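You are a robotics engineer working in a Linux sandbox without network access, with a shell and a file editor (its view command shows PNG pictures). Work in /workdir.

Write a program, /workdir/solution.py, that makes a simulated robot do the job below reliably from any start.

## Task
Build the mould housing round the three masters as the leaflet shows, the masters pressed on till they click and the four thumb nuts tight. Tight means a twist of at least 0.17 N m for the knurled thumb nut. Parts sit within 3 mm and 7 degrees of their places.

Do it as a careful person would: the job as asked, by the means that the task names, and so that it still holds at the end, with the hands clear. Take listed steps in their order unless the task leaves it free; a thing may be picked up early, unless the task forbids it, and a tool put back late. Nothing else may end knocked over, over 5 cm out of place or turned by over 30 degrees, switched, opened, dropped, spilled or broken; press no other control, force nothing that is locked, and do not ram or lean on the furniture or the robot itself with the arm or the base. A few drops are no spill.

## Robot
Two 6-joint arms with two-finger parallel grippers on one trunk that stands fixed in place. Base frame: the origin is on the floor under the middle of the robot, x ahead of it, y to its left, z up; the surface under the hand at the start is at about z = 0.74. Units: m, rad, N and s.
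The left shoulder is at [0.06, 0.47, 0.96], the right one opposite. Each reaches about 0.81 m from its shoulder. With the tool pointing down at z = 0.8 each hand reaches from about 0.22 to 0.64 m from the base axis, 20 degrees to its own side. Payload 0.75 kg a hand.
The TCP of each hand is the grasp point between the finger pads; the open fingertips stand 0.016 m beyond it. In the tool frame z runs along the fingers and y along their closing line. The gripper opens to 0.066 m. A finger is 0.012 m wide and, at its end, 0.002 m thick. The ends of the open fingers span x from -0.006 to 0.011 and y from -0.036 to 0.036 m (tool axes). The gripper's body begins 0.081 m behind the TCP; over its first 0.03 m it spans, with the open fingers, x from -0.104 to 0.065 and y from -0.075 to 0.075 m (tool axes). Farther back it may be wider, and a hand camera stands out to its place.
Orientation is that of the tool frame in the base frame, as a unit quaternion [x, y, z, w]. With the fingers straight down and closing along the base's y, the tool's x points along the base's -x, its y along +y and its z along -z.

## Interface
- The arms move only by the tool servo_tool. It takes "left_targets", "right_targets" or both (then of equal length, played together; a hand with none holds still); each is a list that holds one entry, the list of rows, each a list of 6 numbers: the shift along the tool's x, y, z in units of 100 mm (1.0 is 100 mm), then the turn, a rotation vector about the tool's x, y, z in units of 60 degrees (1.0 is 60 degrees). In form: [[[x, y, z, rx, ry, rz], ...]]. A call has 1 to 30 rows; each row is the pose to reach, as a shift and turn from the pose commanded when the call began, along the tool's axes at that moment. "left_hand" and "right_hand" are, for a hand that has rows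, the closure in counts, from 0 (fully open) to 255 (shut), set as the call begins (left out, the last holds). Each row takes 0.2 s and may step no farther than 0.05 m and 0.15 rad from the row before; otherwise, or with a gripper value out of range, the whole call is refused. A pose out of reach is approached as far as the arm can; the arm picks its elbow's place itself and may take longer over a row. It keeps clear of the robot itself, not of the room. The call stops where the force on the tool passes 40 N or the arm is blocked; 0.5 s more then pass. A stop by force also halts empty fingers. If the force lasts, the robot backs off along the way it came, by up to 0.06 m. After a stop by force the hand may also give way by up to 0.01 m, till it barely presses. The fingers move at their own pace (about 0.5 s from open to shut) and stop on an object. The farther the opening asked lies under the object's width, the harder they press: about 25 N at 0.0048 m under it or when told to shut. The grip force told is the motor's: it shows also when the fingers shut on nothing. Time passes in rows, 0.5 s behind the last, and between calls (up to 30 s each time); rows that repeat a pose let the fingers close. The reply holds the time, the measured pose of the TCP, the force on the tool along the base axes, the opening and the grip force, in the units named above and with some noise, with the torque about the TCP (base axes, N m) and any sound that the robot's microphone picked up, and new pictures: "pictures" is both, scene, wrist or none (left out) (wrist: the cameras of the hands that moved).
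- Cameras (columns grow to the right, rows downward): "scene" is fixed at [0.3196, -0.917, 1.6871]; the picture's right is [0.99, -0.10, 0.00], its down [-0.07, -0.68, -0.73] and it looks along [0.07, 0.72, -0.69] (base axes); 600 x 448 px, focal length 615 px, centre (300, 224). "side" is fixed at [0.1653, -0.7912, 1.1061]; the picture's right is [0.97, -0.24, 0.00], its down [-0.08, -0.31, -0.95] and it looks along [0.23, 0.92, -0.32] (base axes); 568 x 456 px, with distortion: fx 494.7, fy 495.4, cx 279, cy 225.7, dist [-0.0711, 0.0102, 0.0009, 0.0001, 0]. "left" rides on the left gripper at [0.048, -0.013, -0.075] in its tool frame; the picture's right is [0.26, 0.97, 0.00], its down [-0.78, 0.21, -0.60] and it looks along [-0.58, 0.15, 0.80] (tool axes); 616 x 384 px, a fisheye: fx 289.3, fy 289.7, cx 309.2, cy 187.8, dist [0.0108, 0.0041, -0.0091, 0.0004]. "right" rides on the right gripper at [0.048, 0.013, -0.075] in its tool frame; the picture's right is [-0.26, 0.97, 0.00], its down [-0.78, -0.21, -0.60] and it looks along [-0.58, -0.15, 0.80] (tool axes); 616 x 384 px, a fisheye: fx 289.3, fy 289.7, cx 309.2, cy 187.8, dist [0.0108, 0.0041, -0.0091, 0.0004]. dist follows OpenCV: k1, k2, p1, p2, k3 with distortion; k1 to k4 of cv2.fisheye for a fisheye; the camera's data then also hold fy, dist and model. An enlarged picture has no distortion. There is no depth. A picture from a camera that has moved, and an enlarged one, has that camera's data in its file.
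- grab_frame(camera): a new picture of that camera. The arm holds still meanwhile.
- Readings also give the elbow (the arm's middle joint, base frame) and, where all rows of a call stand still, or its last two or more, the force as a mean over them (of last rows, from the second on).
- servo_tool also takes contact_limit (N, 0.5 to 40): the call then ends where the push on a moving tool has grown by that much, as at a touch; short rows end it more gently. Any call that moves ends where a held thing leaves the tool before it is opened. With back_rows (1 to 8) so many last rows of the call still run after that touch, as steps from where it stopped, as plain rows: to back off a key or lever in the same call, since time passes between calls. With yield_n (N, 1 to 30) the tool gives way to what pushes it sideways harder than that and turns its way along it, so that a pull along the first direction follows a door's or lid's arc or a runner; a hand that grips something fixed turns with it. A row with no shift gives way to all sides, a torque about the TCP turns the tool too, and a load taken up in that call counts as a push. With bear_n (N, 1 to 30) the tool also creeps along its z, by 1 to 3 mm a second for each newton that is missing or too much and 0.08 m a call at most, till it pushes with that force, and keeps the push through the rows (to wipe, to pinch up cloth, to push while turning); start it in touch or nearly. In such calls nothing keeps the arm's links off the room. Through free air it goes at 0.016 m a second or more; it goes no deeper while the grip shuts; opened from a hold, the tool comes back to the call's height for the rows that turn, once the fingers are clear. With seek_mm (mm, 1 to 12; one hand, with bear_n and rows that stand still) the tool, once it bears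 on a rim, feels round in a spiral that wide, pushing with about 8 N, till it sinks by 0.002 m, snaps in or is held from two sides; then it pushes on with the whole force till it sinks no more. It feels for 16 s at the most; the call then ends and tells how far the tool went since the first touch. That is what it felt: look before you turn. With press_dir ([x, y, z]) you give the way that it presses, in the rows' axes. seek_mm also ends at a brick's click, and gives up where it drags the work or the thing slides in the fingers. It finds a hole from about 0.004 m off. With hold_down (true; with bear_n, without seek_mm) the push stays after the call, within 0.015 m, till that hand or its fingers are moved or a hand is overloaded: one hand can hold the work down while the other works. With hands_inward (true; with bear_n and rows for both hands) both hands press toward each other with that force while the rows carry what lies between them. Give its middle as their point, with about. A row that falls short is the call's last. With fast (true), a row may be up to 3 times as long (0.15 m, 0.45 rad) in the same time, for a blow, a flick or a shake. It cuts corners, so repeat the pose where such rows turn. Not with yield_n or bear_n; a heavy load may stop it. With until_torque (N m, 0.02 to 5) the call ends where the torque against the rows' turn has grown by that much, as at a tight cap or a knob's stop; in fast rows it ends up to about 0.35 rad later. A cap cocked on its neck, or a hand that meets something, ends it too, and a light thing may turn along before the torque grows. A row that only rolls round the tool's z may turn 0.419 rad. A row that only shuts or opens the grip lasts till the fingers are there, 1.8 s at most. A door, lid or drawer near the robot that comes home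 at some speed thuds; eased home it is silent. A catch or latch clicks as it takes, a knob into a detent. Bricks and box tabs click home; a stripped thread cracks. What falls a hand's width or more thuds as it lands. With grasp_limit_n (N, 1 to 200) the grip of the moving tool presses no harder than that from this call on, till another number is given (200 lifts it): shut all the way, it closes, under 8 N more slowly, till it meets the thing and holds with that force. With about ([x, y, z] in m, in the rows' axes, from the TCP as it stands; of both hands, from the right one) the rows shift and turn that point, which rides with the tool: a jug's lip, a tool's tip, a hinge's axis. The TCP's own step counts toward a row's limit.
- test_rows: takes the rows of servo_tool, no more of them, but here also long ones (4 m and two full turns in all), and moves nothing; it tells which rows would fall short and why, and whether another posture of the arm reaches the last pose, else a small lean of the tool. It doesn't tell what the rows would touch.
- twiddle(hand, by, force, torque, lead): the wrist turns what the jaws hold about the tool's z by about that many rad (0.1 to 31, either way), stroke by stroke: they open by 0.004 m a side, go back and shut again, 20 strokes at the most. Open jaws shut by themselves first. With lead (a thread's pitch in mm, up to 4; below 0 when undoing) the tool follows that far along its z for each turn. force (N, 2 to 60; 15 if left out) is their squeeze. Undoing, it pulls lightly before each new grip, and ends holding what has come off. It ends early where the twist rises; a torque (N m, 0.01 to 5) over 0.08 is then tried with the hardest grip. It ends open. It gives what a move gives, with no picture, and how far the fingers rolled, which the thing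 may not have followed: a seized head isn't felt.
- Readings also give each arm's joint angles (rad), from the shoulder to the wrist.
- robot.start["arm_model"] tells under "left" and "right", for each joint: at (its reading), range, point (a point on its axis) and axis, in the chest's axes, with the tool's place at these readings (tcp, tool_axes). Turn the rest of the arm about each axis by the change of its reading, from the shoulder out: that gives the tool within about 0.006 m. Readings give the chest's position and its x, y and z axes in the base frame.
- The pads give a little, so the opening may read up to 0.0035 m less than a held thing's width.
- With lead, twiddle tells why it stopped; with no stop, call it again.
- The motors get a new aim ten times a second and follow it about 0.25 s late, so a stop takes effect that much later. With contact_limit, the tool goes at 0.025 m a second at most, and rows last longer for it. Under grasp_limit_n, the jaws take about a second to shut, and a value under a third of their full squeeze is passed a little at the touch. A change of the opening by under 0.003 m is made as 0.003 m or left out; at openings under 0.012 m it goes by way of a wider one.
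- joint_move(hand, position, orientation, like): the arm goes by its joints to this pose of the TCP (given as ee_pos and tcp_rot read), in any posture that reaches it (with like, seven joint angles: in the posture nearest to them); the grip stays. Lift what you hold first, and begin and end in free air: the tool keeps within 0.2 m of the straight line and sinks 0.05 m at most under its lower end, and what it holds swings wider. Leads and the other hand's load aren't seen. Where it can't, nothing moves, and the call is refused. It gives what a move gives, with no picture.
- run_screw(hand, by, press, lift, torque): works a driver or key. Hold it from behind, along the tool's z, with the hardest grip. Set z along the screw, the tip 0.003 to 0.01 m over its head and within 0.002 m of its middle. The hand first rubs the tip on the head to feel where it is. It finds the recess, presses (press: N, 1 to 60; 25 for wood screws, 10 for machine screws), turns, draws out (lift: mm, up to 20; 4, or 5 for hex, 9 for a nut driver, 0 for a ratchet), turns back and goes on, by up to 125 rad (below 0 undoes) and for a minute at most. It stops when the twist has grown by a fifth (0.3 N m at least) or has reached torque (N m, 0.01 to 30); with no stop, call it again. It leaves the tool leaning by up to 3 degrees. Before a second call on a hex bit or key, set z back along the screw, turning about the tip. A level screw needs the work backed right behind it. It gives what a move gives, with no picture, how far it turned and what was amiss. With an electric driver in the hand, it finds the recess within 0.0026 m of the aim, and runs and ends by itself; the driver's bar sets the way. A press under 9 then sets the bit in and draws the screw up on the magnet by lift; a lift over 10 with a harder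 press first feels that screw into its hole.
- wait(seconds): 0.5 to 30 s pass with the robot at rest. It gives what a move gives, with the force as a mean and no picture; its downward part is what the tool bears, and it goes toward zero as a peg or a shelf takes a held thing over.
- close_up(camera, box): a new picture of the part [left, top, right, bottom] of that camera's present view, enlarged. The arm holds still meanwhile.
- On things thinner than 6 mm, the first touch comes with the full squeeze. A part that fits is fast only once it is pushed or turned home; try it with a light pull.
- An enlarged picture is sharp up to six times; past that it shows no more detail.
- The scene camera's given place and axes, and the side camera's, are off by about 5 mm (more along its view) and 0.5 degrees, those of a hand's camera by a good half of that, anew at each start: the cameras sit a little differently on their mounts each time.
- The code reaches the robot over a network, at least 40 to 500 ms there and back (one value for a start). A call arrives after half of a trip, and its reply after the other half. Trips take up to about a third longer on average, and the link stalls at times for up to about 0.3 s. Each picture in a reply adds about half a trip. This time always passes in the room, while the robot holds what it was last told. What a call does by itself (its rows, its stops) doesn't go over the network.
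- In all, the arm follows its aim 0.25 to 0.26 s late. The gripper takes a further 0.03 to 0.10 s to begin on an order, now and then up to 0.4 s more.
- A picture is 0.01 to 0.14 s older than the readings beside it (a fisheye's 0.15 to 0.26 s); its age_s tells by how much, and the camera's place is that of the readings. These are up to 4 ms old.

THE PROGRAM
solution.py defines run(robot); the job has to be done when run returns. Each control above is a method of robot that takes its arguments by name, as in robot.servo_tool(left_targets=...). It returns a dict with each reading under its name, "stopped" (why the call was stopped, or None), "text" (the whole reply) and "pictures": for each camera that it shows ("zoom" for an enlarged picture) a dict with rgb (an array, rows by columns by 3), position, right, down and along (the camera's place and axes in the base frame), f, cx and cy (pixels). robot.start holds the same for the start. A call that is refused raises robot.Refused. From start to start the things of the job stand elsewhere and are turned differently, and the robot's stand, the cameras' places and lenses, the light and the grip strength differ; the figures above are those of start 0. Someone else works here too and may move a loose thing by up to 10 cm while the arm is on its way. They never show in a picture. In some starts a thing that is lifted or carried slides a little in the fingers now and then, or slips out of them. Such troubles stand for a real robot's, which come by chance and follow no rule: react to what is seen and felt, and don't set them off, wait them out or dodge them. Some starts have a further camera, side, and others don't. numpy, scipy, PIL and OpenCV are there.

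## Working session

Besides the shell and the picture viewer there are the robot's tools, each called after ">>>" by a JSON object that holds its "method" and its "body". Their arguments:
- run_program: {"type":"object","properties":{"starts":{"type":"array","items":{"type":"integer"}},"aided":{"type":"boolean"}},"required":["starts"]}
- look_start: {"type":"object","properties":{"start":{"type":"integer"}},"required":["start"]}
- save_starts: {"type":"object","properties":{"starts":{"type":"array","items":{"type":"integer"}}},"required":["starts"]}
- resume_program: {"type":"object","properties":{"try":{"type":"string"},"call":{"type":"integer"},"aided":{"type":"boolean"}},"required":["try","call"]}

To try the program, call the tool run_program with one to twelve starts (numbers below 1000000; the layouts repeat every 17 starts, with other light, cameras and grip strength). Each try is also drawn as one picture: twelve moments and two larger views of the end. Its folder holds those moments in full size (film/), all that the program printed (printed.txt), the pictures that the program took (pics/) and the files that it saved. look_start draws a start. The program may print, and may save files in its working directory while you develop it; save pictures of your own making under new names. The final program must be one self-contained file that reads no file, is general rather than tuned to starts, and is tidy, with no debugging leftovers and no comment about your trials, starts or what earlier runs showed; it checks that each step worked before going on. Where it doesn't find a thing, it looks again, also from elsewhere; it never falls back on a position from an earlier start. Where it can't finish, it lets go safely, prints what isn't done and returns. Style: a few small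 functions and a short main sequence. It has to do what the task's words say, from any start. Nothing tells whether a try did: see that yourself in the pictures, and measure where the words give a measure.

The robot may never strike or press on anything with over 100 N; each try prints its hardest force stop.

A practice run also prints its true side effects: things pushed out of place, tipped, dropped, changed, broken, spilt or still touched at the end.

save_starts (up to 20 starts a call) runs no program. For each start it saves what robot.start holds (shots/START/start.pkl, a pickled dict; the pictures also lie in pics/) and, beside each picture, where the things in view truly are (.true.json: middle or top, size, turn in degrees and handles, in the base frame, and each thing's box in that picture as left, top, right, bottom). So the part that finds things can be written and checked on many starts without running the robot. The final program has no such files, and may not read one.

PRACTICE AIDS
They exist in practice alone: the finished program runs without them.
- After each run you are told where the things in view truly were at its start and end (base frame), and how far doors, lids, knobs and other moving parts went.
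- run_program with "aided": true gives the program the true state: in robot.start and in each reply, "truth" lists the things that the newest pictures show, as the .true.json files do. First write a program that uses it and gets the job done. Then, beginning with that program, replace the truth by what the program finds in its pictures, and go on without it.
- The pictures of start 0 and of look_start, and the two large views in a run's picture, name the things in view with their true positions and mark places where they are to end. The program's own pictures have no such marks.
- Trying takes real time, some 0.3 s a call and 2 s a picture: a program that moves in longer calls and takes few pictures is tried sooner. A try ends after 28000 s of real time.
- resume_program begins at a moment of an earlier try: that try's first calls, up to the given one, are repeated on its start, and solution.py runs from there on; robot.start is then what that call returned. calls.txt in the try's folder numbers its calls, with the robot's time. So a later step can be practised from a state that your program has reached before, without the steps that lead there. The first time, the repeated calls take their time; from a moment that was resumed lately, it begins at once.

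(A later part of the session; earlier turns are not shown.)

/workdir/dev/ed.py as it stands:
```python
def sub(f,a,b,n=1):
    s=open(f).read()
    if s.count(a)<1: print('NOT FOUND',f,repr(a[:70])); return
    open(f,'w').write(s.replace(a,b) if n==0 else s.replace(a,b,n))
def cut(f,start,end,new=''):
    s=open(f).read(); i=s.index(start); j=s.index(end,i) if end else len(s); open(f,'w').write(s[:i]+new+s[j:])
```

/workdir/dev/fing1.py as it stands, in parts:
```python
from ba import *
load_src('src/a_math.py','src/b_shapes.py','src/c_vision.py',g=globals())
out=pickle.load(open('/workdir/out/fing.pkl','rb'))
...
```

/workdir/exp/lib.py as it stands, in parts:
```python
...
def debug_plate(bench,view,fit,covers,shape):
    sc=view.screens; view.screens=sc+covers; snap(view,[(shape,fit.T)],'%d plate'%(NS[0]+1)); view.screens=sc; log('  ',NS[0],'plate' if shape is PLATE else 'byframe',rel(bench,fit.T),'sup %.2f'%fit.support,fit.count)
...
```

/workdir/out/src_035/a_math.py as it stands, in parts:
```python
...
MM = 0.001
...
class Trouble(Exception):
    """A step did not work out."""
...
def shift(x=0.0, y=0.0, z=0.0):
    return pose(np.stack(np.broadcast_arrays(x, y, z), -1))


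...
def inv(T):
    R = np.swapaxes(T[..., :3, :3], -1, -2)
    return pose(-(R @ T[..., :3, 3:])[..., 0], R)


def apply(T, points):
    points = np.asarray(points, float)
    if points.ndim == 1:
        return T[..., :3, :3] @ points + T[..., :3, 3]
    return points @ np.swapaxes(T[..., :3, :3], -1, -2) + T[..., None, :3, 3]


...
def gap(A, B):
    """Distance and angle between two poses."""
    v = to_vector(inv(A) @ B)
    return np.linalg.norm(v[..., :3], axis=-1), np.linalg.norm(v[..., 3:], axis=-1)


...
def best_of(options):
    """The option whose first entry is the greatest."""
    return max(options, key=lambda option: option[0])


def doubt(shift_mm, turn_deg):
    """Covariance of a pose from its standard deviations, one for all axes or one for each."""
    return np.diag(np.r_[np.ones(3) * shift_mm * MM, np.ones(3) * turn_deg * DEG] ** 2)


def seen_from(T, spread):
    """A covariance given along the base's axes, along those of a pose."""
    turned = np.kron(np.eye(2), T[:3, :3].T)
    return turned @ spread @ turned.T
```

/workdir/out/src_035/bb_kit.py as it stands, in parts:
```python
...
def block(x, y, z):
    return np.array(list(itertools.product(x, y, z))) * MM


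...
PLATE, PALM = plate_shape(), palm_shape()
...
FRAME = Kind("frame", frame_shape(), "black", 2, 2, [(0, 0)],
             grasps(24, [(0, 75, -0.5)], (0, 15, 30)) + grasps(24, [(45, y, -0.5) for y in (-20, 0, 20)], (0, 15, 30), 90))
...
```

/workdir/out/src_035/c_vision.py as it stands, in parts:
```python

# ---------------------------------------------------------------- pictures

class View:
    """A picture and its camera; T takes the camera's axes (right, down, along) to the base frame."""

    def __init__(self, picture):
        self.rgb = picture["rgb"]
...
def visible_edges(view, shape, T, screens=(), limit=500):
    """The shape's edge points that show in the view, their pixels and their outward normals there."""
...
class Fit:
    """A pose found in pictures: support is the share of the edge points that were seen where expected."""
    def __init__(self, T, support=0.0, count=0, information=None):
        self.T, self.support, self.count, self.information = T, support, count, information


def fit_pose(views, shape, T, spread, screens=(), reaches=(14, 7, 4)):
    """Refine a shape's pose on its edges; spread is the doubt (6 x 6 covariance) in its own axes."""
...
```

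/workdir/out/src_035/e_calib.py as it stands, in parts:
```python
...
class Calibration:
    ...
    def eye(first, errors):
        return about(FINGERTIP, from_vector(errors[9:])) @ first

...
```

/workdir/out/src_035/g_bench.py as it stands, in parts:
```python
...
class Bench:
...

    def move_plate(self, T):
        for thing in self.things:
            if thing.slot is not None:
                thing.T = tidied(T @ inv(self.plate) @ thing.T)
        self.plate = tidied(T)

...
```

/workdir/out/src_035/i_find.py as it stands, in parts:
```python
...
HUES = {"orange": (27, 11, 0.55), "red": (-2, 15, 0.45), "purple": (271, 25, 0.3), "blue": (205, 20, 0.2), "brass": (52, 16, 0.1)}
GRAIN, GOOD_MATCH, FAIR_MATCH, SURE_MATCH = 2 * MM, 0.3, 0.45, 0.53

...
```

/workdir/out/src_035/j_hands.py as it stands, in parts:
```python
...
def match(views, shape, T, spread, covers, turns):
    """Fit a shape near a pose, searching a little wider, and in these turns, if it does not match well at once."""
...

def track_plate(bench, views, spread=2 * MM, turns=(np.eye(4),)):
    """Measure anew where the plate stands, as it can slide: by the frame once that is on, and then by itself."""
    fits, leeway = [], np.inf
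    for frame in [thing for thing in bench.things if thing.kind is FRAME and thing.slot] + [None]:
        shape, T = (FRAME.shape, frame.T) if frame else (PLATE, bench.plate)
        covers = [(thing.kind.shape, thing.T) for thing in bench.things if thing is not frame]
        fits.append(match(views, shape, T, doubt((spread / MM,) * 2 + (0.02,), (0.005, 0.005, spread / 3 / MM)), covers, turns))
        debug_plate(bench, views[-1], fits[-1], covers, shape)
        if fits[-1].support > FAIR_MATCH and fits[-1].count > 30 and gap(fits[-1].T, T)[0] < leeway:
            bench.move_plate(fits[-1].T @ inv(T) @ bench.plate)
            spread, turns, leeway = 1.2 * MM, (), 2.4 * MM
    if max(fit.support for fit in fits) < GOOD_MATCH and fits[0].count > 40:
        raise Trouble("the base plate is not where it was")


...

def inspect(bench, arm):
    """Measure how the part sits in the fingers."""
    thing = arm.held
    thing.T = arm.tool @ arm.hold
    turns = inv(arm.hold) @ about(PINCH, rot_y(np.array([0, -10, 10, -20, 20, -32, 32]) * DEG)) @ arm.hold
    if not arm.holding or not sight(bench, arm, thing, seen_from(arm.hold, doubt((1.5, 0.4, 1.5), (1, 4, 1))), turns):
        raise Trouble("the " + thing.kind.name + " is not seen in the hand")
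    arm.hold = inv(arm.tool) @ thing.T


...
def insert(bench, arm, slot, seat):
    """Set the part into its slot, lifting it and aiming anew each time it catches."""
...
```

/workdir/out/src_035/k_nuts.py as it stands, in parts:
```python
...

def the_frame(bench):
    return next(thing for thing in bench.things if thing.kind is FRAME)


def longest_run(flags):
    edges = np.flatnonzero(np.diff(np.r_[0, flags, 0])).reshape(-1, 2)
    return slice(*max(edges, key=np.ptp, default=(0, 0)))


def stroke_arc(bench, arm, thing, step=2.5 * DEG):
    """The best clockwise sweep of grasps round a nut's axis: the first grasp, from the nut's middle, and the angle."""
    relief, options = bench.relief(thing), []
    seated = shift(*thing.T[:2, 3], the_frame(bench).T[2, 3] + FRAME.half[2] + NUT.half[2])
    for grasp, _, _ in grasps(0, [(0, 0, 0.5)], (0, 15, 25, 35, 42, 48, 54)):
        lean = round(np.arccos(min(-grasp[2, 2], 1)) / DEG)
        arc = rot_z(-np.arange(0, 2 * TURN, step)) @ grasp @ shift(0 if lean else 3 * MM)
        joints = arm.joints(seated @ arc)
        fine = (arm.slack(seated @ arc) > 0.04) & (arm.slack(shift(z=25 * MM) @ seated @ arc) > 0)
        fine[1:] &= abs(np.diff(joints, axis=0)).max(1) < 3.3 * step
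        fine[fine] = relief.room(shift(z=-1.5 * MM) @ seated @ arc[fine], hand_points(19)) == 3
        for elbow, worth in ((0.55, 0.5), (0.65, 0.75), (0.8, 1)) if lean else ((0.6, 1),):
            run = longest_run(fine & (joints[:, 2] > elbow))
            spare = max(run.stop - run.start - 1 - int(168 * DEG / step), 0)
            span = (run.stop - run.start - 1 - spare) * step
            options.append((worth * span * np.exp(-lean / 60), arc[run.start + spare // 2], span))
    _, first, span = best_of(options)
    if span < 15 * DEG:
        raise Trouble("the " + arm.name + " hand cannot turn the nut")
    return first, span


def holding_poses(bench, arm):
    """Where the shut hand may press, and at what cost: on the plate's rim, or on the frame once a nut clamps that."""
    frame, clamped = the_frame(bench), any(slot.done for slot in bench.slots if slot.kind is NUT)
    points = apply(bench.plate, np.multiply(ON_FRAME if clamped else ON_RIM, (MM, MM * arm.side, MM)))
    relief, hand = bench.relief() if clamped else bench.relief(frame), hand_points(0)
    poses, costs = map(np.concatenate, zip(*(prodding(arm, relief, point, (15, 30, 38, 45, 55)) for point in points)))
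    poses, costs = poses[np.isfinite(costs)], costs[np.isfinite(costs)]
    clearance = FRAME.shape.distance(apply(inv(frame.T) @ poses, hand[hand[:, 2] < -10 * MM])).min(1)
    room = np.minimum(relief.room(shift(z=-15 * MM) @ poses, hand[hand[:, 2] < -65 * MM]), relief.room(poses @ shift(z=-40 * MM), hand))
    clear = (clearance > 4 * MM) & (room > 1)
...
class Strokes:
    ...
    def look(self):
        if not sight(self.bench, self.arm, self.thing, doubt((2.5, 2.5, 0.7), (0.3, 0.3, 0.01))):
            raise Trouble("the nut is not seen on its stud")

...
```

```bash
cd /workdir && python3 - <<'E'
import sys; sys.path.insert(0,'dev')
from ed import *
cut('src/j_hands.py','def track_plate(','def inspect(','''def the_frame(bench):
    """The frame, once it is built in."""
    return next((thing for thing in bench.things if thing.kind is FRAME and thing.slot), None)


def track_frame(bench, views, spread=2 * MM, turns=(np.eye(4),)):
    """Take the whole housing to stand where its frame is seen."""
    frame = the_frame(bench)
    fit = match(views, FRAME.shape, frame.T, sliding(spread), bench.shapes(frame), turns)
    debug_plate(bench, views[-1], fit, bench.shapes(frame), FRAME.shape)
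    if fit.trusted:
        bench.move_plate(fit.T @ inv(frame.T) @ bench.plate)
    return fit


def plate_under_frame(bench, views):
    """The plate's best fit within the play that the frame has on the studs."""
    centred = bench.plate @ shift(*apply(inv(bench.plate), the_frame(bench).T[:3, 3])[:2])
    starts = [bench.plate] + [centred @ shift(x, y) for x in (-MM, MM) for y in (-MM, MM)]
    fits = [fit_pose(views, PLATE, T, sliding(MM), bench.shapes(), (7, 4)) for T in starts]
    options = [(fit.support + 0.04 * (fit is fits[0]), fit) for fit in fits if gap(fit.T, centred)[0] < 2.6 * MM]
    return best_of(options + [(0, Fit(bench.plate))])[1]


def track_plate(bench, views, spread=2 * MM, turns=(np.eye(4),)):
    """Measure anew where the plate stands, as it can slide."""
    frame = the_frame(bench)
    rough = track_frame(bench, views, spread, turns) if frame else Fit(bench.plate)
    fit = plate_under_frame(bench, views) if rough.trusted else match(views, PLATE, bench.plate, sliding(spread), bench.shapes(), turns)
    debug_plate(bench, views[-1], fit, bench.shapes(), PLATE)
    if fit.trusted:
        bench.move_plate(fit.T, frame if rough.trusted else None)
    if max(rough.support, fit.support) < GOOD_MATCH and (rough if frame else fit).count > 40:
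        raise Trouble("the base plate is not where it was")


def picture_of_slot(bench, arm, slot):
    size = np.maximum(slot.kind.half[:2].max(), 35 * MM) / MM
    return arm.look(apply(bench.plate, slot.T[:3, 3]) + block((-size, size), (-size, size), (-35, 0)))


def look_at_slot(bench, arm, slot):
    """Track the plate by what shows of it round a slot, and by a wide picture too if that is little."""
    views = [picture_of_slot(bench, arm, slot)]
    if len(visible_edges(views[0], PLATE, bench.plate, bench.shapes())[0]) < 70:
        views.append(arm.look())
    track_plate(bench, views)


''')
cut('src/k_nuts.py','def the_frame(','def longest_run(','')
sub('src/g_bench.py','''    def move_plate(self, T):
        for thing in self.things:
            if thing.slot is not None:
''','''    def shapes(self, without=None):
        return [(thing.kind.shape, thing.T) for thing in self.things if thing is not without]

    def move_plate(self, T, without=None):
        for thing in self.things:
            if thing.slot is not None and thing is not without:
''')
sub('src/a_math.py','def seen_from(','''def sliding(spread):
    """The doubt about the pose of something that can only slide and turn on the board."""
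    return doubt((spread / MM,) * 2 + (0.02,), (0.005, 0.005, spread / 3 / MM))


def seen_from(''')
sub('src/c_vision.py','''        self.T, self.support, self.count, self.information = T, support, count, information
''','''        self.T, self.support, self.count, self.information = T, support, count, information
        self.trusted = support > FAIR_MATCH and count > 30
''')
sub('src/i_find.py','GRAIN, GOOD_MATCH, FAIR_MATCH, SURE_MATCH = 2 * MM, 0.3, 0.45, 0.53','GRAIN = 2 * MM')
sub('src/c_vision.py','''---- pictures

''','''---- pictures

GOOD_MATCH, FAIR_MATCH, SURE_MATCH = 0.3, 0.45, 0.53


''')
E
grep -n "Fit(" src/*.py | cut -c1-160; sed -n 1,30p dev/t_w.py; cat runs/035_start101/pics/1705_zoom.json; cat dev/common.py | head -30
```

```text
src/c_vision.py:178:            return Fit(expected, information=prior)
src/c_vision.py:193:    return Fit(T, support, len(rates), information)
src/j_hands.py:171:    return best_of(options + [(0, Fit(bench.plate))])[1]
src/j_hands.py:177:    rough = track_frame(bench, views, spread, turns) if frame else Fit(bench.plate)
exec(open('/workdir/dev/t_seq.py').read().split("if __name__")[0])
np.set_printoptions(precision=2,suppress=True,linewidth=200)
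def loadb(f):
    S=pickle.load(open('/workdir/runs/'+f,'rb')); b=Bench(R); b.blind=False
    x=S['cal'][0]; b.board=pose(x[:3])@rot_z(x[3]); b.plate=S['plate']
    for s,(T,d) in zip(b.slots,S['slots']): s.T,s.done=T,d
    for n,T,sl in S['things']:
        t=Thing(K[n],T); b.things.append(t)
        if sl is not None: t.slot=b.slots[sl]; b.slots[sl].thing=t
    for a,(e,eye,aim,hold,k) in zip(b.arms,S['arms']): a.errors,a.eye=e,eye; a.reply=dict(a.reply)
    return b
if __name__=='__main__':
    b=loadb('030_start44/state7.pkl'); print(b.board[:3,3],[a.errors*([1/DEG]*6+[1000]*3) for a in b.arms])
    for t in b.things:
        if t.slot is None: print(t.kind.name,rel(b,t.T))
    for t in loose(b,LONG_WALL):
        P=Plan(b,t,b.slots[7]); c=pick_costs(b,P.relief,t); print(rel(b,t.T),'pick',c.min((1,2,3)),'direct',P.direct.min(1),P.first_grasp()[0])
        print(c[1].min((0,1))[:91].reshape(5,13)); print(P.direct[0][:65].reshape(5,13))
import sys, pickle, glob, json
def load_src(*files,g=None):
    g=g if g is not None else {}
    for f in files: exec(compile(open('/workdir/'+f).read(),f,'exec'),g)
    return g
import numpy as np, cv2
np.set_printoptions(precision=3,suppress=True,linewidth=200)
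def draw(g,view,items,scale=1.5,screens=()):
    im=cv2.resize(view.rgb[...,::-1],None,fx=scale,fy=scale,interpolation=cv2.INTER_CUBIC)
    for k,(shape,T) in enumerate(items):
        e,at,n=g['visible_edges'](view,shape,T,screens,limit=3000)
        for p in (at+0.5)*scale-0.5: cv2.circle(im,(int(p[0]*16),int(p[1]*16)),12,[(255,0,255),(0,255,255),(255,255,0)][k%3],-1,cv2.LINE_AA,4)
    return im
def grid(ims,cols):
    ims=list(ims); H=max(i.shape[0] for i in ims); W=max(i.shape[1] for i in ims)
    ims=[np.pad(i,((0,H-i.shape[0]),(0,W-i.shape[1]),(0,0))) for i in ims]
    while len(ims)%cols: ims.append(np.zeros_like(ims[0]))
    return np.vstack([np.hstack(ims[i:i+cols]) for i in range(0,len(ims),cols)])cat: runs/035_start101/pics/1705_zoom.json: No such file or directory
```

```bash
cd /workdir; ls; ls src out exp dev; wc -l src/*.py; diff -rq src out/src_035
```

```text
__pycache__
build.sh
dev
exp
mk.sh
mkx.sh
out
pics
runs
shots
solution.py
src
src_old
start0
dev:
an1.py
ba.py
cal0.py
cal1.py
common.py
dyn1.py
dyn2.py
dyn3.py
dyn4.py
dyn5.py
ed.py
fing0.py
fing1.py
hand0.py
ins.py
kin0.py
lag.py
lag2.py
leaf.py
lg.sh
mk_layouts.py
montage.py
mosaic.py
nuts.py
o.py
parts0.py
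parts1.py
plate0.py
plate1.py
plot.py
rate.py
rel.py
show9.py
show_sv.py
stiff.py
strokes.py
sv.py
t_cal.py
t_cal2.py
t_cal3.py
t_cal4.py
t_egg.py
t_fake.py
t_find.py
t_flat.py
t_hold.py
t_maps.py
t_mos.py
t_plan.py
t_seq.py
t_slab.py
t_slab2.py
t_sup.py
t_w.py
tile.py
truths.py
walls.py

exp:
lib.py
old
p1.py
p2.py
p3.py
q1.py

out:
a.png
a.txt
b.png
b.txt
c0.png
c1.png
c2.png
c3.png
c4.png
c5.png
c6.png
c7.png
cal.pkl
f_cone.png
f_crystal.png
f_egg.png
f_frame.png
f_nut.png
f_post.png
f_wall.png
fing.pkl
flat.txt
j_left.png
j_right.png
layouts.pkl
m0.png
m1.png
m2.png
plate0.pkl
plate1.pkl
solution_033.py
solution_035.py
src_028
src_030
src_032
src_033
src_035
t.jpg
t.png
t2.jpg
v00.png
v02.png
v03.png
v04.png
v05.png
v06.png
v07.png
v10.png
v11.png
v15.png
v16.png
v17.png
v18.png
v19.png
v20.png
v21.png
v22.png
v23.png
views0.pkl
views10.pkl
views2.pkl
views5.pkl
x1.py

src:
a_math.py
ba_shapes.py
bb_kit.py
c_vision.py
d_arm.py
e_calib.py
f_scene.py
g_bench.py
h_plan.py
i_find.py
j_hands.py
k_nuts.py
m_main.py
   126 src/a_math.py
   132 src/ba_shapes.py
   146 src/bb_kit.py
   216 src/c_vision.py
   185 src/d_arm.py
    98 src/e_calib.py
    91 src/f_scene.py
   166 src/g_bench.py
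   203 src/h_plan.py
   165 src/i_find.py
   405 src/j_hands.py
   177 src/k_nuts.py
   174 src/m_main.py
  2284 total
Files src/a_math.py and out/src_035/a_math.py differ
Files src/c_vision.py and out/src_035/c_vision.py differ
Files src/g_bench.py and out/src_035/g_bench.py differ
Files src/i_find.py and out/src_035/i_find.py differ
Files src/j_hands.py and out/src_035/j_hands.py differ
Files src/k_nuts.py and out/src_035/k_nuts.py differ
```

```bash
cd /workdir; cat src/a_math.py src/ba_shapes.py src/bb_kit.py
```

```text
import contextlib
import functools
import itertools
import re

import cv2
import numpy as np
from scipy.spatial import ConvexHull
from scipy.spatial.transform import Rotation

MM = 0.001
DEG = np.pi / 180
UP = np.array([0.0, 0.0, 1.0])


class Trouble(Exception):
    """A step did not work out."""


# ---------------------------------------------------------------- rigid motions

def unit(v):
    v = np.asarray(v, float)
    return v / np.maximum(np.linalg.norm(v, axis=-1, keepdims=True), 1e-12)


def pose(p=(0, 0, 0), R=np.eye(3)):
    """The 4 x 4 matrix of a place and a rotation; stacks of either give a stack."""
    p = np.asarray(p, float)
    T = np.zeros(np.broadcast_shapes(p.shape[:-1], R.shape[:-2]) + (4, 4))
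    T[..., :3, :3], T[..., :3, 3], T[..., 3, 3] = R, p, 1
    return T


def shift(x=0.0, y=0.0, z=0.0):
    return pose(np.stack(np.broadcast_arrays(x, y, z), -1))


def turn(vector):
    vector = np.asarray(vector, float)
    return pose(R=Rotation.from_rotvec(vector.reshape(-1, 3)).as_matrix().reshape(vector.shape + (3,)))


def rot_x(a):
    return turn(np.multiply.outer(a, (1, 0, 0)))


def rot_y(a):
    return turn(np.multiply.outer(a, (0, 1, 0)))


def rot_z(a):
    return turn(np.multiply.outer(a, (0, 0, 1)))


def inv(T):
    R = np.swapaxes(T[..., :3, :3], -1, -2)
    return pose(-(R @ T[..., :3, 3:])[..., 0], R)


def apply(T, points):
    points = np.asarray(points, float)
    if points.ndim == 1:
        return T[..., :3, :3] @ points + T[..., :3, 3]
    return points @ np.swapaxes(T[..., :3, :3], -1, -2) + T[..., None, :3, 3]


def about(point, T):
    """The motion T, made about a point instead of the origin."""
    return pose(point) @ T @ pose(-np.asarray(point))


def to_vector(T):
    """Shift and rotation vector of a pose."""
    turns = Rotation.from_matrix(T[..., :3, :3].reshape(-1, 3, 3)).as_rotvec()
    return np.concatenate([T[..., :3, 3], turns.reshape(T.shape[:-2] + (3,))], -1)


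def from_vector(v):
    return pose(v[..., :3], turn(v[..., 3:])[..., :3, :3])


def tidied(T):
    """A pose rid of the rounding errors that repeated products build up."""
    return from_vector(to_vector(T))


def between(A, B, shares):
    """Poses at these shares of the straight way from A to B."""
    return A @ from_vector(np.multiply.outer(shares, to_vector(inv(A) @ B)))


def gap(A, B):
    """Distance and angle between two poses."""
    v = to_vector(inv(A) @ B)
    return np.linalg.norm(v[..., :3], axis=-1), np.linalg.norm(v[..., 3:], axis=-1)


def swing(a, b):
    """The shortest turn that takes direction a to direction b."""
    return turn(unit(np.cross(a, b)) * np.arctan2(np.linalg.norm(np.cross(a, b)), np.dot(a, b)))


def wrap(a, period=2 * np.pi):
    return (a + period / 2) % period - period / 2


def best_of(options):
    """The option whose first entry is the greatest."""
    return max(options, key=lambda option: option[0])


def doubt(shift_mm, turn_deg):
    """Covariance of a pose from its standard deviations, one for all axes or one for each."""
    return np.diag(np.r_[np.ones(3) * shift_mm * MM, np.ones(3) * turn_deg * DEG] ** 2)


def sliding(spread):
    """The doubt about the pose of something that can only slide and turn on the board."""
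    return doubt((spread / MM,) * 2 + (0.02,), (0.005, 0.005, spread / 3 / MM))


def seen_from(T, spread):
    """A covariance given along the base's axes, along those of a pose."""
    turned = np.kron(np.eye(2), T[:3, :3].T)
    return turned @ spread @ turned.T


# ---------------------------------------------------------------- shapes

class Solid:
    """A convex body, kept as its bounding planes."""

    def __init__(self, points):
        hull = ConvexHull(points)
        self.planes = np.unique(hull.equations.round(6), axis=0)
        self.corners, self.facets = hull.points[hull.vertices], hull.points[hull.simplices]
        self.middle = self.corners.mean(0)
        self.radius = np.linalg.norm(self.corners - self.middle, axis=1).max()

    def distance(self, points):
        return (points @ self.planes[:, :3].T + self.planes[:, 3]).max(-1)

    def skin(self, step):
        """Points all over the surface, no more than about a step apart."""
        points = []
        for a, b, c in self.facets:
            n = int(max(np.linalg.norm([a - b, b - c, c - a], axis=1)) / step) + 1
            u, v = np.nonzero(np.add.outer(np.arange(n + 1), np.arange(n + 1)) <= n)
            points.append(a + np.outer(u, b - a) / n + np.outer(v, c - a) / n)
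        points = np.concatenate([self.corners] + points)
        return points[np.unique(np.floor(points / step), axis=0, return_index=True)[1]]

    def hides(self, eye, points, grow):
        """Which of the points cannot be seen from the eye because of this body."""
        sight = points - eye
        to_middle = self.middle - eye
        along = np.clip(sight @ to_middle / (sight * sight).sum(1), 0, 1)
        near = np.linalg.norm(along[:, None] * sight - to_middle, axis=1) < self.radius + 2 * abs(grow)
        rate = sight[near] @ self.planes[:, :3].T
        rate[np.abs(rate) < 1e-12] = 1e-12
        meet = (grow - self.planes[:, :3] @ eye - self.planes[:, 3]) / rate
        enter = np.where(rate < 0, meet, 0).max(1)
        near[near] = enter < np.minimum(np.where(rate > 0, meet, 1).min(1), 1)
        return near


EDGE = np.dtype([("at", float, 3), ("along", float, 3), ("face", float, 3), ("other", float, 3),
                 ("kind", int), ("tone", int)])
SMOOTH, CREASE, MARK = range(3)
TONES = ("any", "white", "red", "orange", "purple", "brass", "blue", "black")


def edge_points(starts, ends, faces, others, kind, tone, step):
    """Points strung along straight edges, each with the normals of the two faces that meet there."""
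    length = np.linalg.norm(ends - starts, axis=1)
    count = np.where(length > 1e-6, np.maximum(np.round(length / step), 1), 0).astype(int)
    which = np.repeat(np.arange(len(count)), count)
    share = (np.arange(len(which)) - np.repeat(np.cumsum(count) - count, count) + 0.5) / count[which]
    edges = np.zeros(len(which), EDGE)
    edges["at"] = starts[which] + share[:, None] * (ends - starts)[which]
    edges["along"] = unit(ends - starts)[which]
    edges["face"], edges["other"] = faces[which], others[which]
    if kind is None:
        kind = np.where((edges["face"] * edges["other"]).sum(1) < 0.93, CREASE, SMOOTH)
    edges["kind"], edges["tone"] = kind, TONES.index(tone)
    return edges


def loft(rings, tone="any", step=1.5 * MM, foot=True):
    """Edges of the closed surface through a stack of anticlockwise rings, the lowest first."""
    rings = np.asarray(rings, float)
    ahead = np.roll(rings, -1, 1)
    sides = unit(np.cross(ahead[1:] - rings[:-1], rings[1:] - ahead[:-1]))
    cap = np.broadcast_to([0, 0, 1.0], (1,) + rings.shape[1:])
    faces = np.concatenate([-cap, sides, cap])
    first = 0 if foot else 1
    around = [a[first:].reshape(-1, 3) for a in (rings, ahead, faces[1:], faces[:-1])]
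    upward = [a.reshape(-1, 3) for a in (rings[:-1], rings[1:], sides, np.roll(sides, 1, 1))]
    return np.concatenate([edge_points(*lines, None, tone, step) for lines in (around, upward)])


def mark(ring, facing=1, tone="any", step=1.5 * MM):
    """Edges of a patch or an opening in a level face that looks up (1) or down (-1)."""
    ahead = np.roll(ring, -1, 0)
    normal = np.broadcast_to([0, 0, float(facing)], ring.shape)
    return edge_points(ring, ahead, normal, unit(np.cross(ahead - ring, [0, 0, 1.0])), MARK, tone, step)


def ring(outline, z, at=(0, 0)):
    """A level ring in metres from an outline, a height and a middle in millimetres."""
    outline = np.asarray(outline, float) + at
    return np.c_[outline, np.full(len(outline), z)] * MM


def circle(radius, sides=36):
    angle = np.arange(sides) * 2 * np.pi / sides
    return radius * np.c_[np.cos(angle), np.sin(angle)]


def oblong(x, y, corner=0.0):
    """Outline of a rectangle with these half sizes and this corner radius."""
    signs = np.array([[1, 1], [-1, 1], [-1, -1], [1, -1]])
    if not corner:
        return signs * [x, y]
    arcs = [np.roll(circle(corner, 20), -5 * k, 0)[:6] for k in range(4)]
    return np.concatenate([sign * [x - corner, y - corner] + arc for sign, arc in zip(signs, arcs)])


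def prism(outline, low, high, at=(0, 0)):
    return np.array([ring(outline, low, at), ring(outline, high, at)])


def lathe(profile, sides=36, at=(0, 0)):
    return np.array([ring(circle(radius, sides), z, at) for radius, z in profile])


class Shape:
    """Edges to be matched in pictures, and convex bodies for what hides or hits what."""

    def __init__(self, edges, bodies):
        self.edges = np.concatenate(edges) if edges else np.zeros(0, EDGE)
        self.solids = [Solid(np.reshape(points, (-1, 3))) for points in bodies]
        self.corners = np.concatenate([solid.corners for solid in self.solids])

    def distance(self, points):
        return np.min([solid.distance(points) for solid in self.solids], 0)

    @functools.cache
    def skin(self, step):
        points = np.concatenate([solid.skin(step) for solid in self.solids])
        return points[self.distance(points) > -0.5 * MM]

    def hides(self, eye, points, grow):
        hidden = np.zeros(len(points), bool)
        for solid in self.solids:
            hidden |= solid.hides(eye, points, grow)
        return hidden


# ---------------------------------------------------------------- the kit, in millimetres

STUDS = np.array([[-45, 75], [-45, -75], [45, 75], [45, -75]])
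STUD_TOP, POCKET_DEPTH, BOARD_DEPTH, TABLE_DEPTH = 57.3, 3, 12, 23
PEG_PITCH, PEG_TOP = 40, 6.2
FINGERTIP, PINCH = np.array([3.75, 0, 15.5]) * MM, np.array([3.75, 0, 14.5]) * MM


def plate_shape():
    edges = [mark(ring(oblong(67.5, 97.5, 5), 0), 1, "white", 3 * MM),
             mark(ring(oblong(3.25, 54.75), 0, (-62.5, 0)), 1, "red", 3 * MM)]
    bodies = [prism(oblong(67.5, 97.5), -BOARD_DEPTH, 0)]
    for at in STUDS:
        edges.append(mark(ring(oblong(12.88, 12.88), 0, at), 1, "any", 3 * MM))
        stud = [(2.5, 0), (2.5, STUD_TOP - 6), (2.5, STUD_TOP - 1.5), (1.3, STUD_TOP)]
        edges += [loft(lathe(part, 20, at), step=step * MM, foot=False) for part, step in ((stud[:2], 3), (stud[1:], 0.5))]
        bodies.append(lathe(stud[::2], 8, at))
    for y in (-PEG_PITCH, 0, PEG_PITCH):
        peg = [(3, 0), (3, PEG_TOP - 1), (2, PEG_TOP)]
        edges.append(loft(lathe(peg, 20, (0, y))))
        bodies.append(lathe(peg[:2], 8, (0, y)))
    return Shape(edges, bodies)


def master_shape(tone, *pieces):
    """A master from pieces, each a profile and its number of sides, with the hole in its foot."""
    hole = mark(ring(circle(3.5, 24), pieces[0][0][0][1]), -1)
    return Shape([loft(lathe(profile, sides), tone) for profile, sides in pieces] + [hole],
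                 [lathe(profile, min(sides, 18)) for profile, sides in pieces])


def post_shape():
    side = np.r_[[[11.88, -2.9], [5.95, -2.9], [5.95, 2.9], [11.88, 2.9]], oblong(11.88, 11.88, 1.3)[:6]]
    outline = np.concatenate([side @ np.linalg.matrix_power([[0, 1], [-1, 0]], k) for k in range(4)])
    bores = [mark(ring(circle(3.5, 24), 23.9 * end), end) for end in (1, -1)]
    corners = [prism(oblong(4.49, 4.49), -23.9, 23.9, at) for at in oblong(7.39, 7.39)]
    return Shape([loft(prism(outline, -23.9, 23.9))] + bores, [prism(oblong(5.95, 5.95), -23.9, 23.9)] + corners)


def wall_shape(half_length):
    slab = prism(oblong(2, half_length), -22, 22)
    return Shape([loft(slab, "blue")], [slab])


def frame_shape():
    edges = [loft(prism(oblong(57, 87, 4), -3, 3), "any", 3 * MM)]
    for face in (1, -1):
        edges.append(mark(ring(oblong(33.2, 63.2, 2.5), 3 * face), face, "any", 3 * MM))
        edges += [mark(ring(circle(3.9, 24), 3 * face, at), face) for at in STUDS]
    bars = [prism(oblong(12, 87), -3, 3, (x, 0)) for x in (45, -45)]
    return Shape(edges, bars + [prism(oblong(57, 12), -3, 3, (0, y)) for y in (75, -75)])


def nut_shape():
    disc, collar = lathe([(12.3, -2.5), (12.3, 6.5)]), lathe([(6.7, -6.5), (6.7, -2.5)])
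    bores = [mark(ring(circle(2.73, 24), 6.5 * end), end) for end in (1, -1)]
    return Shape([loft(disc, "brass"), loft(collar)] + bores, [disc[:, ::2], collar[:, ::3]])


def finger_rings(half_opening, side):
    """Cross-sections of a finger in the tool's axes, from its root to its tip."""
    sections = [(-76, -22, 22, 5, 29), (-58, -30, 30, 6, 29), (-25, -15.6, 17, 3.55, 18), (15.5, -1.2, 8.7, -0.35, 1.5)]
    rings = []
    for z, left, right, inner, outer in sections:
        outline = np.array([[right, outer], [left, outer], [left, inner], [right, inner]]) + (0, half_opening)
        rings.append(ring((outline * (1, side))[::side], z))
    return np.array(rings)


def block(x, y, z):
    return np.array(list(itertools.product(x, y, z))) * MM


@functools.cache
def finger_shape(half_opening):
    fingers = [finger_rings(half_opening, side) for side in (1, -1)]
    return Shape([loft(rings[2:], "black", foot=False) for rings in fingers],
                 [rings[k:k + 2] for rings in fingers for k in (2, 1, 0)])


def palm_shape():
    """The fingers' rail, both camera housings and the wrist."""
    rail = np.r_[block((-23, 23), (-77, 77), (-73, -112)), block((-40, 30), (-30, 30), (-85, -112))]
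    cube = np.r_[block((20, 66), (-26, 26), (-86,)), block((52,), (-26, 26), (-98, -73))]
    box = np.r_[block((-122, -40), (-23, 23), (-110, -141)), block((-106,), (-23, 23), (-93,))]
    return Shape([], [rail, cube, box, block((-40, 40), (-40, 40), (-110, -240))])


PLATE, PALM = plate_shape(), palm_shape()
COLLAR = Shape([mark(ring(circle(6.7, 24), 10.5), step=MM)], [lathe([(6.7, 6.5), (6.7, 10.5)], 12)])
OVERTURN = shift(z=4 * MM) @ rot_y(np.pi)


def grasps(width, points, angles, spin=0, roll=0, risk=0):
    """Tool poses that pinch a part at these points across its y (turned by spin and roll), leaned by these angles."""
    turned = rot_z(spin * DEG) @ rot_x(roll * DEG)
    return [(pose(np.array(point) * MM) @ turned @ rot_y(np.pi + side * angle * DEG) @ pose(-PINCH), width * MM, risk)
            for point in points for angle in angles for side in ((1, -1) if angle % 180 else (1,))]


class Kind:
    """A kind of part: its shape about its middle, the turns that leave it the same, how it lies and how it is held."""

    def __init__(self, name, shape, tone, spins, flips, rests, holds, topple=0, leans=()):
        self.name, self.shape, self.tone, self.round = name, shape, tone, spins == 24
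        self.spins, self.flips, self.stances, self.topple = spins, flips, rests, topple
        self.likes = (rot_z(np.arange(spins) * 2 * np.pi / spins) @ rot_y(np.arange(flips) * np.pi)[:, None]).reshape(-1, 4, 4)
        self.rests = [self.grounded(rot_y(tilt * DEG) @ rot_z(spin * DEG)) for tilt, spin in rests]
        self.grasps, self.widths, self.risks = map(np.array, zip(*holds))
        self.lies = [rot_z(np.arange(0, 360 // (flips if tilt % 180 else spins), 15) * DEG) @ rot_y(tilt * DEG) @ rot_z(spin * DEG)
                     for tilt, spin in rests + [(lean, 0) for lean in leans]]
        self.half = np.abs(shape.corners).max(0)

    def grounded(self, T):
        return shift(z=-apply(T, self.shape.corners)[:, 2].min()) @ T


def wall_kind(name, half_length, places):
    holds = grasps(4, [(0, y, 12) for y in places], (0, 15, 30, 38, 46, 54, 61, 68), 90)
    by_edges = grasps(44, [(0, y, 0) for y in (0, half_length - 12)], (65, 78, 90, 102, 115), roll=90)
    holds += [(T @ shift(z=-1.5 * MM), width, 2) for T, width, _ in by_edges]
    return Kind(name, wall_shape(half_length), "blue", 2, 2, [(0, 0), (90, 0)], holds)


ANGLES = (0, 15, 30, 45, 60, 75, 90, 105, 120, 140)
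EGG_PROFILE = [(12.2, -17), (12.2, -7), (12.94, -5), (12.94, -1), (12.5, 3), (11.1, 7), (9.84, 10), (7.8, 13),
               (5.6, 15), (3.55, 16.3), (1, 17)]
EGG = Kind("egg", master_shape("orange", (EGG_PROFILE, 36)), "orange", 24, 1, [(0, 0), (105, 0)],
           grasps(25, [(0, 0, -9)], ANGLES), 24)
CONE = Kind("cone", master_shape("red", ([(12, -18), (12, -7.7), (3.3, 17), (2.6, 18)], 36)), "red", 24, 1,
            [(0, 0), (109, 0)], grasps(24, [(0, 0, -11.5)], ANGLES), 26)
CRYSTAL = Kind("crystal", master_shape("purple", ([(11.1, -18), (11.1, -10.1)], 36), ([(13, -10.1), (13, 6.9), (0.3, 18)], 6)),
               "purple", 6, 1, [(0, 0), (90, 90)],
               grasps(22.5, [(0, 0, -5)], ANGLES[:-1]) + grasps(26, [(0, 0, -3)], ANGLES[3:], 90), 20)
POST = Kind("post", post_shape(), "any", 4, 2, [(0, 0), (90, 0)],
            grasps(24, [(0, 0, 9)], (0, 15, 30, 40, 50, 60, 75, 90)) + grasps(32.6, [(0, 0, 9)], (30, 40, 50), 45, risk=3)
            + grasps(48, [(0, 0, 0)], (0, 15, 30, 45), roll=90, risk=1), 10)
LONG_WALL, SHORT_WALL = wall_kind("long wall", 68, (-52, -32, 0, 32, 52)), wall_kind("short wall", 38, (-20, 0, 20))
FRAME = Kind("frame", frame_shape(), "black", 2, 2, [(0, 0)],
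             grasps(24, [(0, 75, -0.5)], (0, 15, 30)) + grasps(24, [(45, y, -0.5) for y in (-20, 0, 20)], (0, 15, 30), 90))
NUT = Kind("nut", nut_shape(), "brass", 24, 1, [(0, 0), (90, 0), (180, 0)],
           grasps(24.6, [(0, 0, 1)], (0, 15, 30, 40, 50, 60, 90, 130, 180)), 24, leans=(28, 55))
MASTERS, WALLS = (EGG, CRYSTAL, CONE), (LONG_WALL, SHORT_WALL)
KIT = {FRAME: 1, LONG_WALL: 2, SHORT_WALL: 2, EGG: 1, CRYSTAL: 1, CONE: 1, NUT: 4, POST: 4}
```

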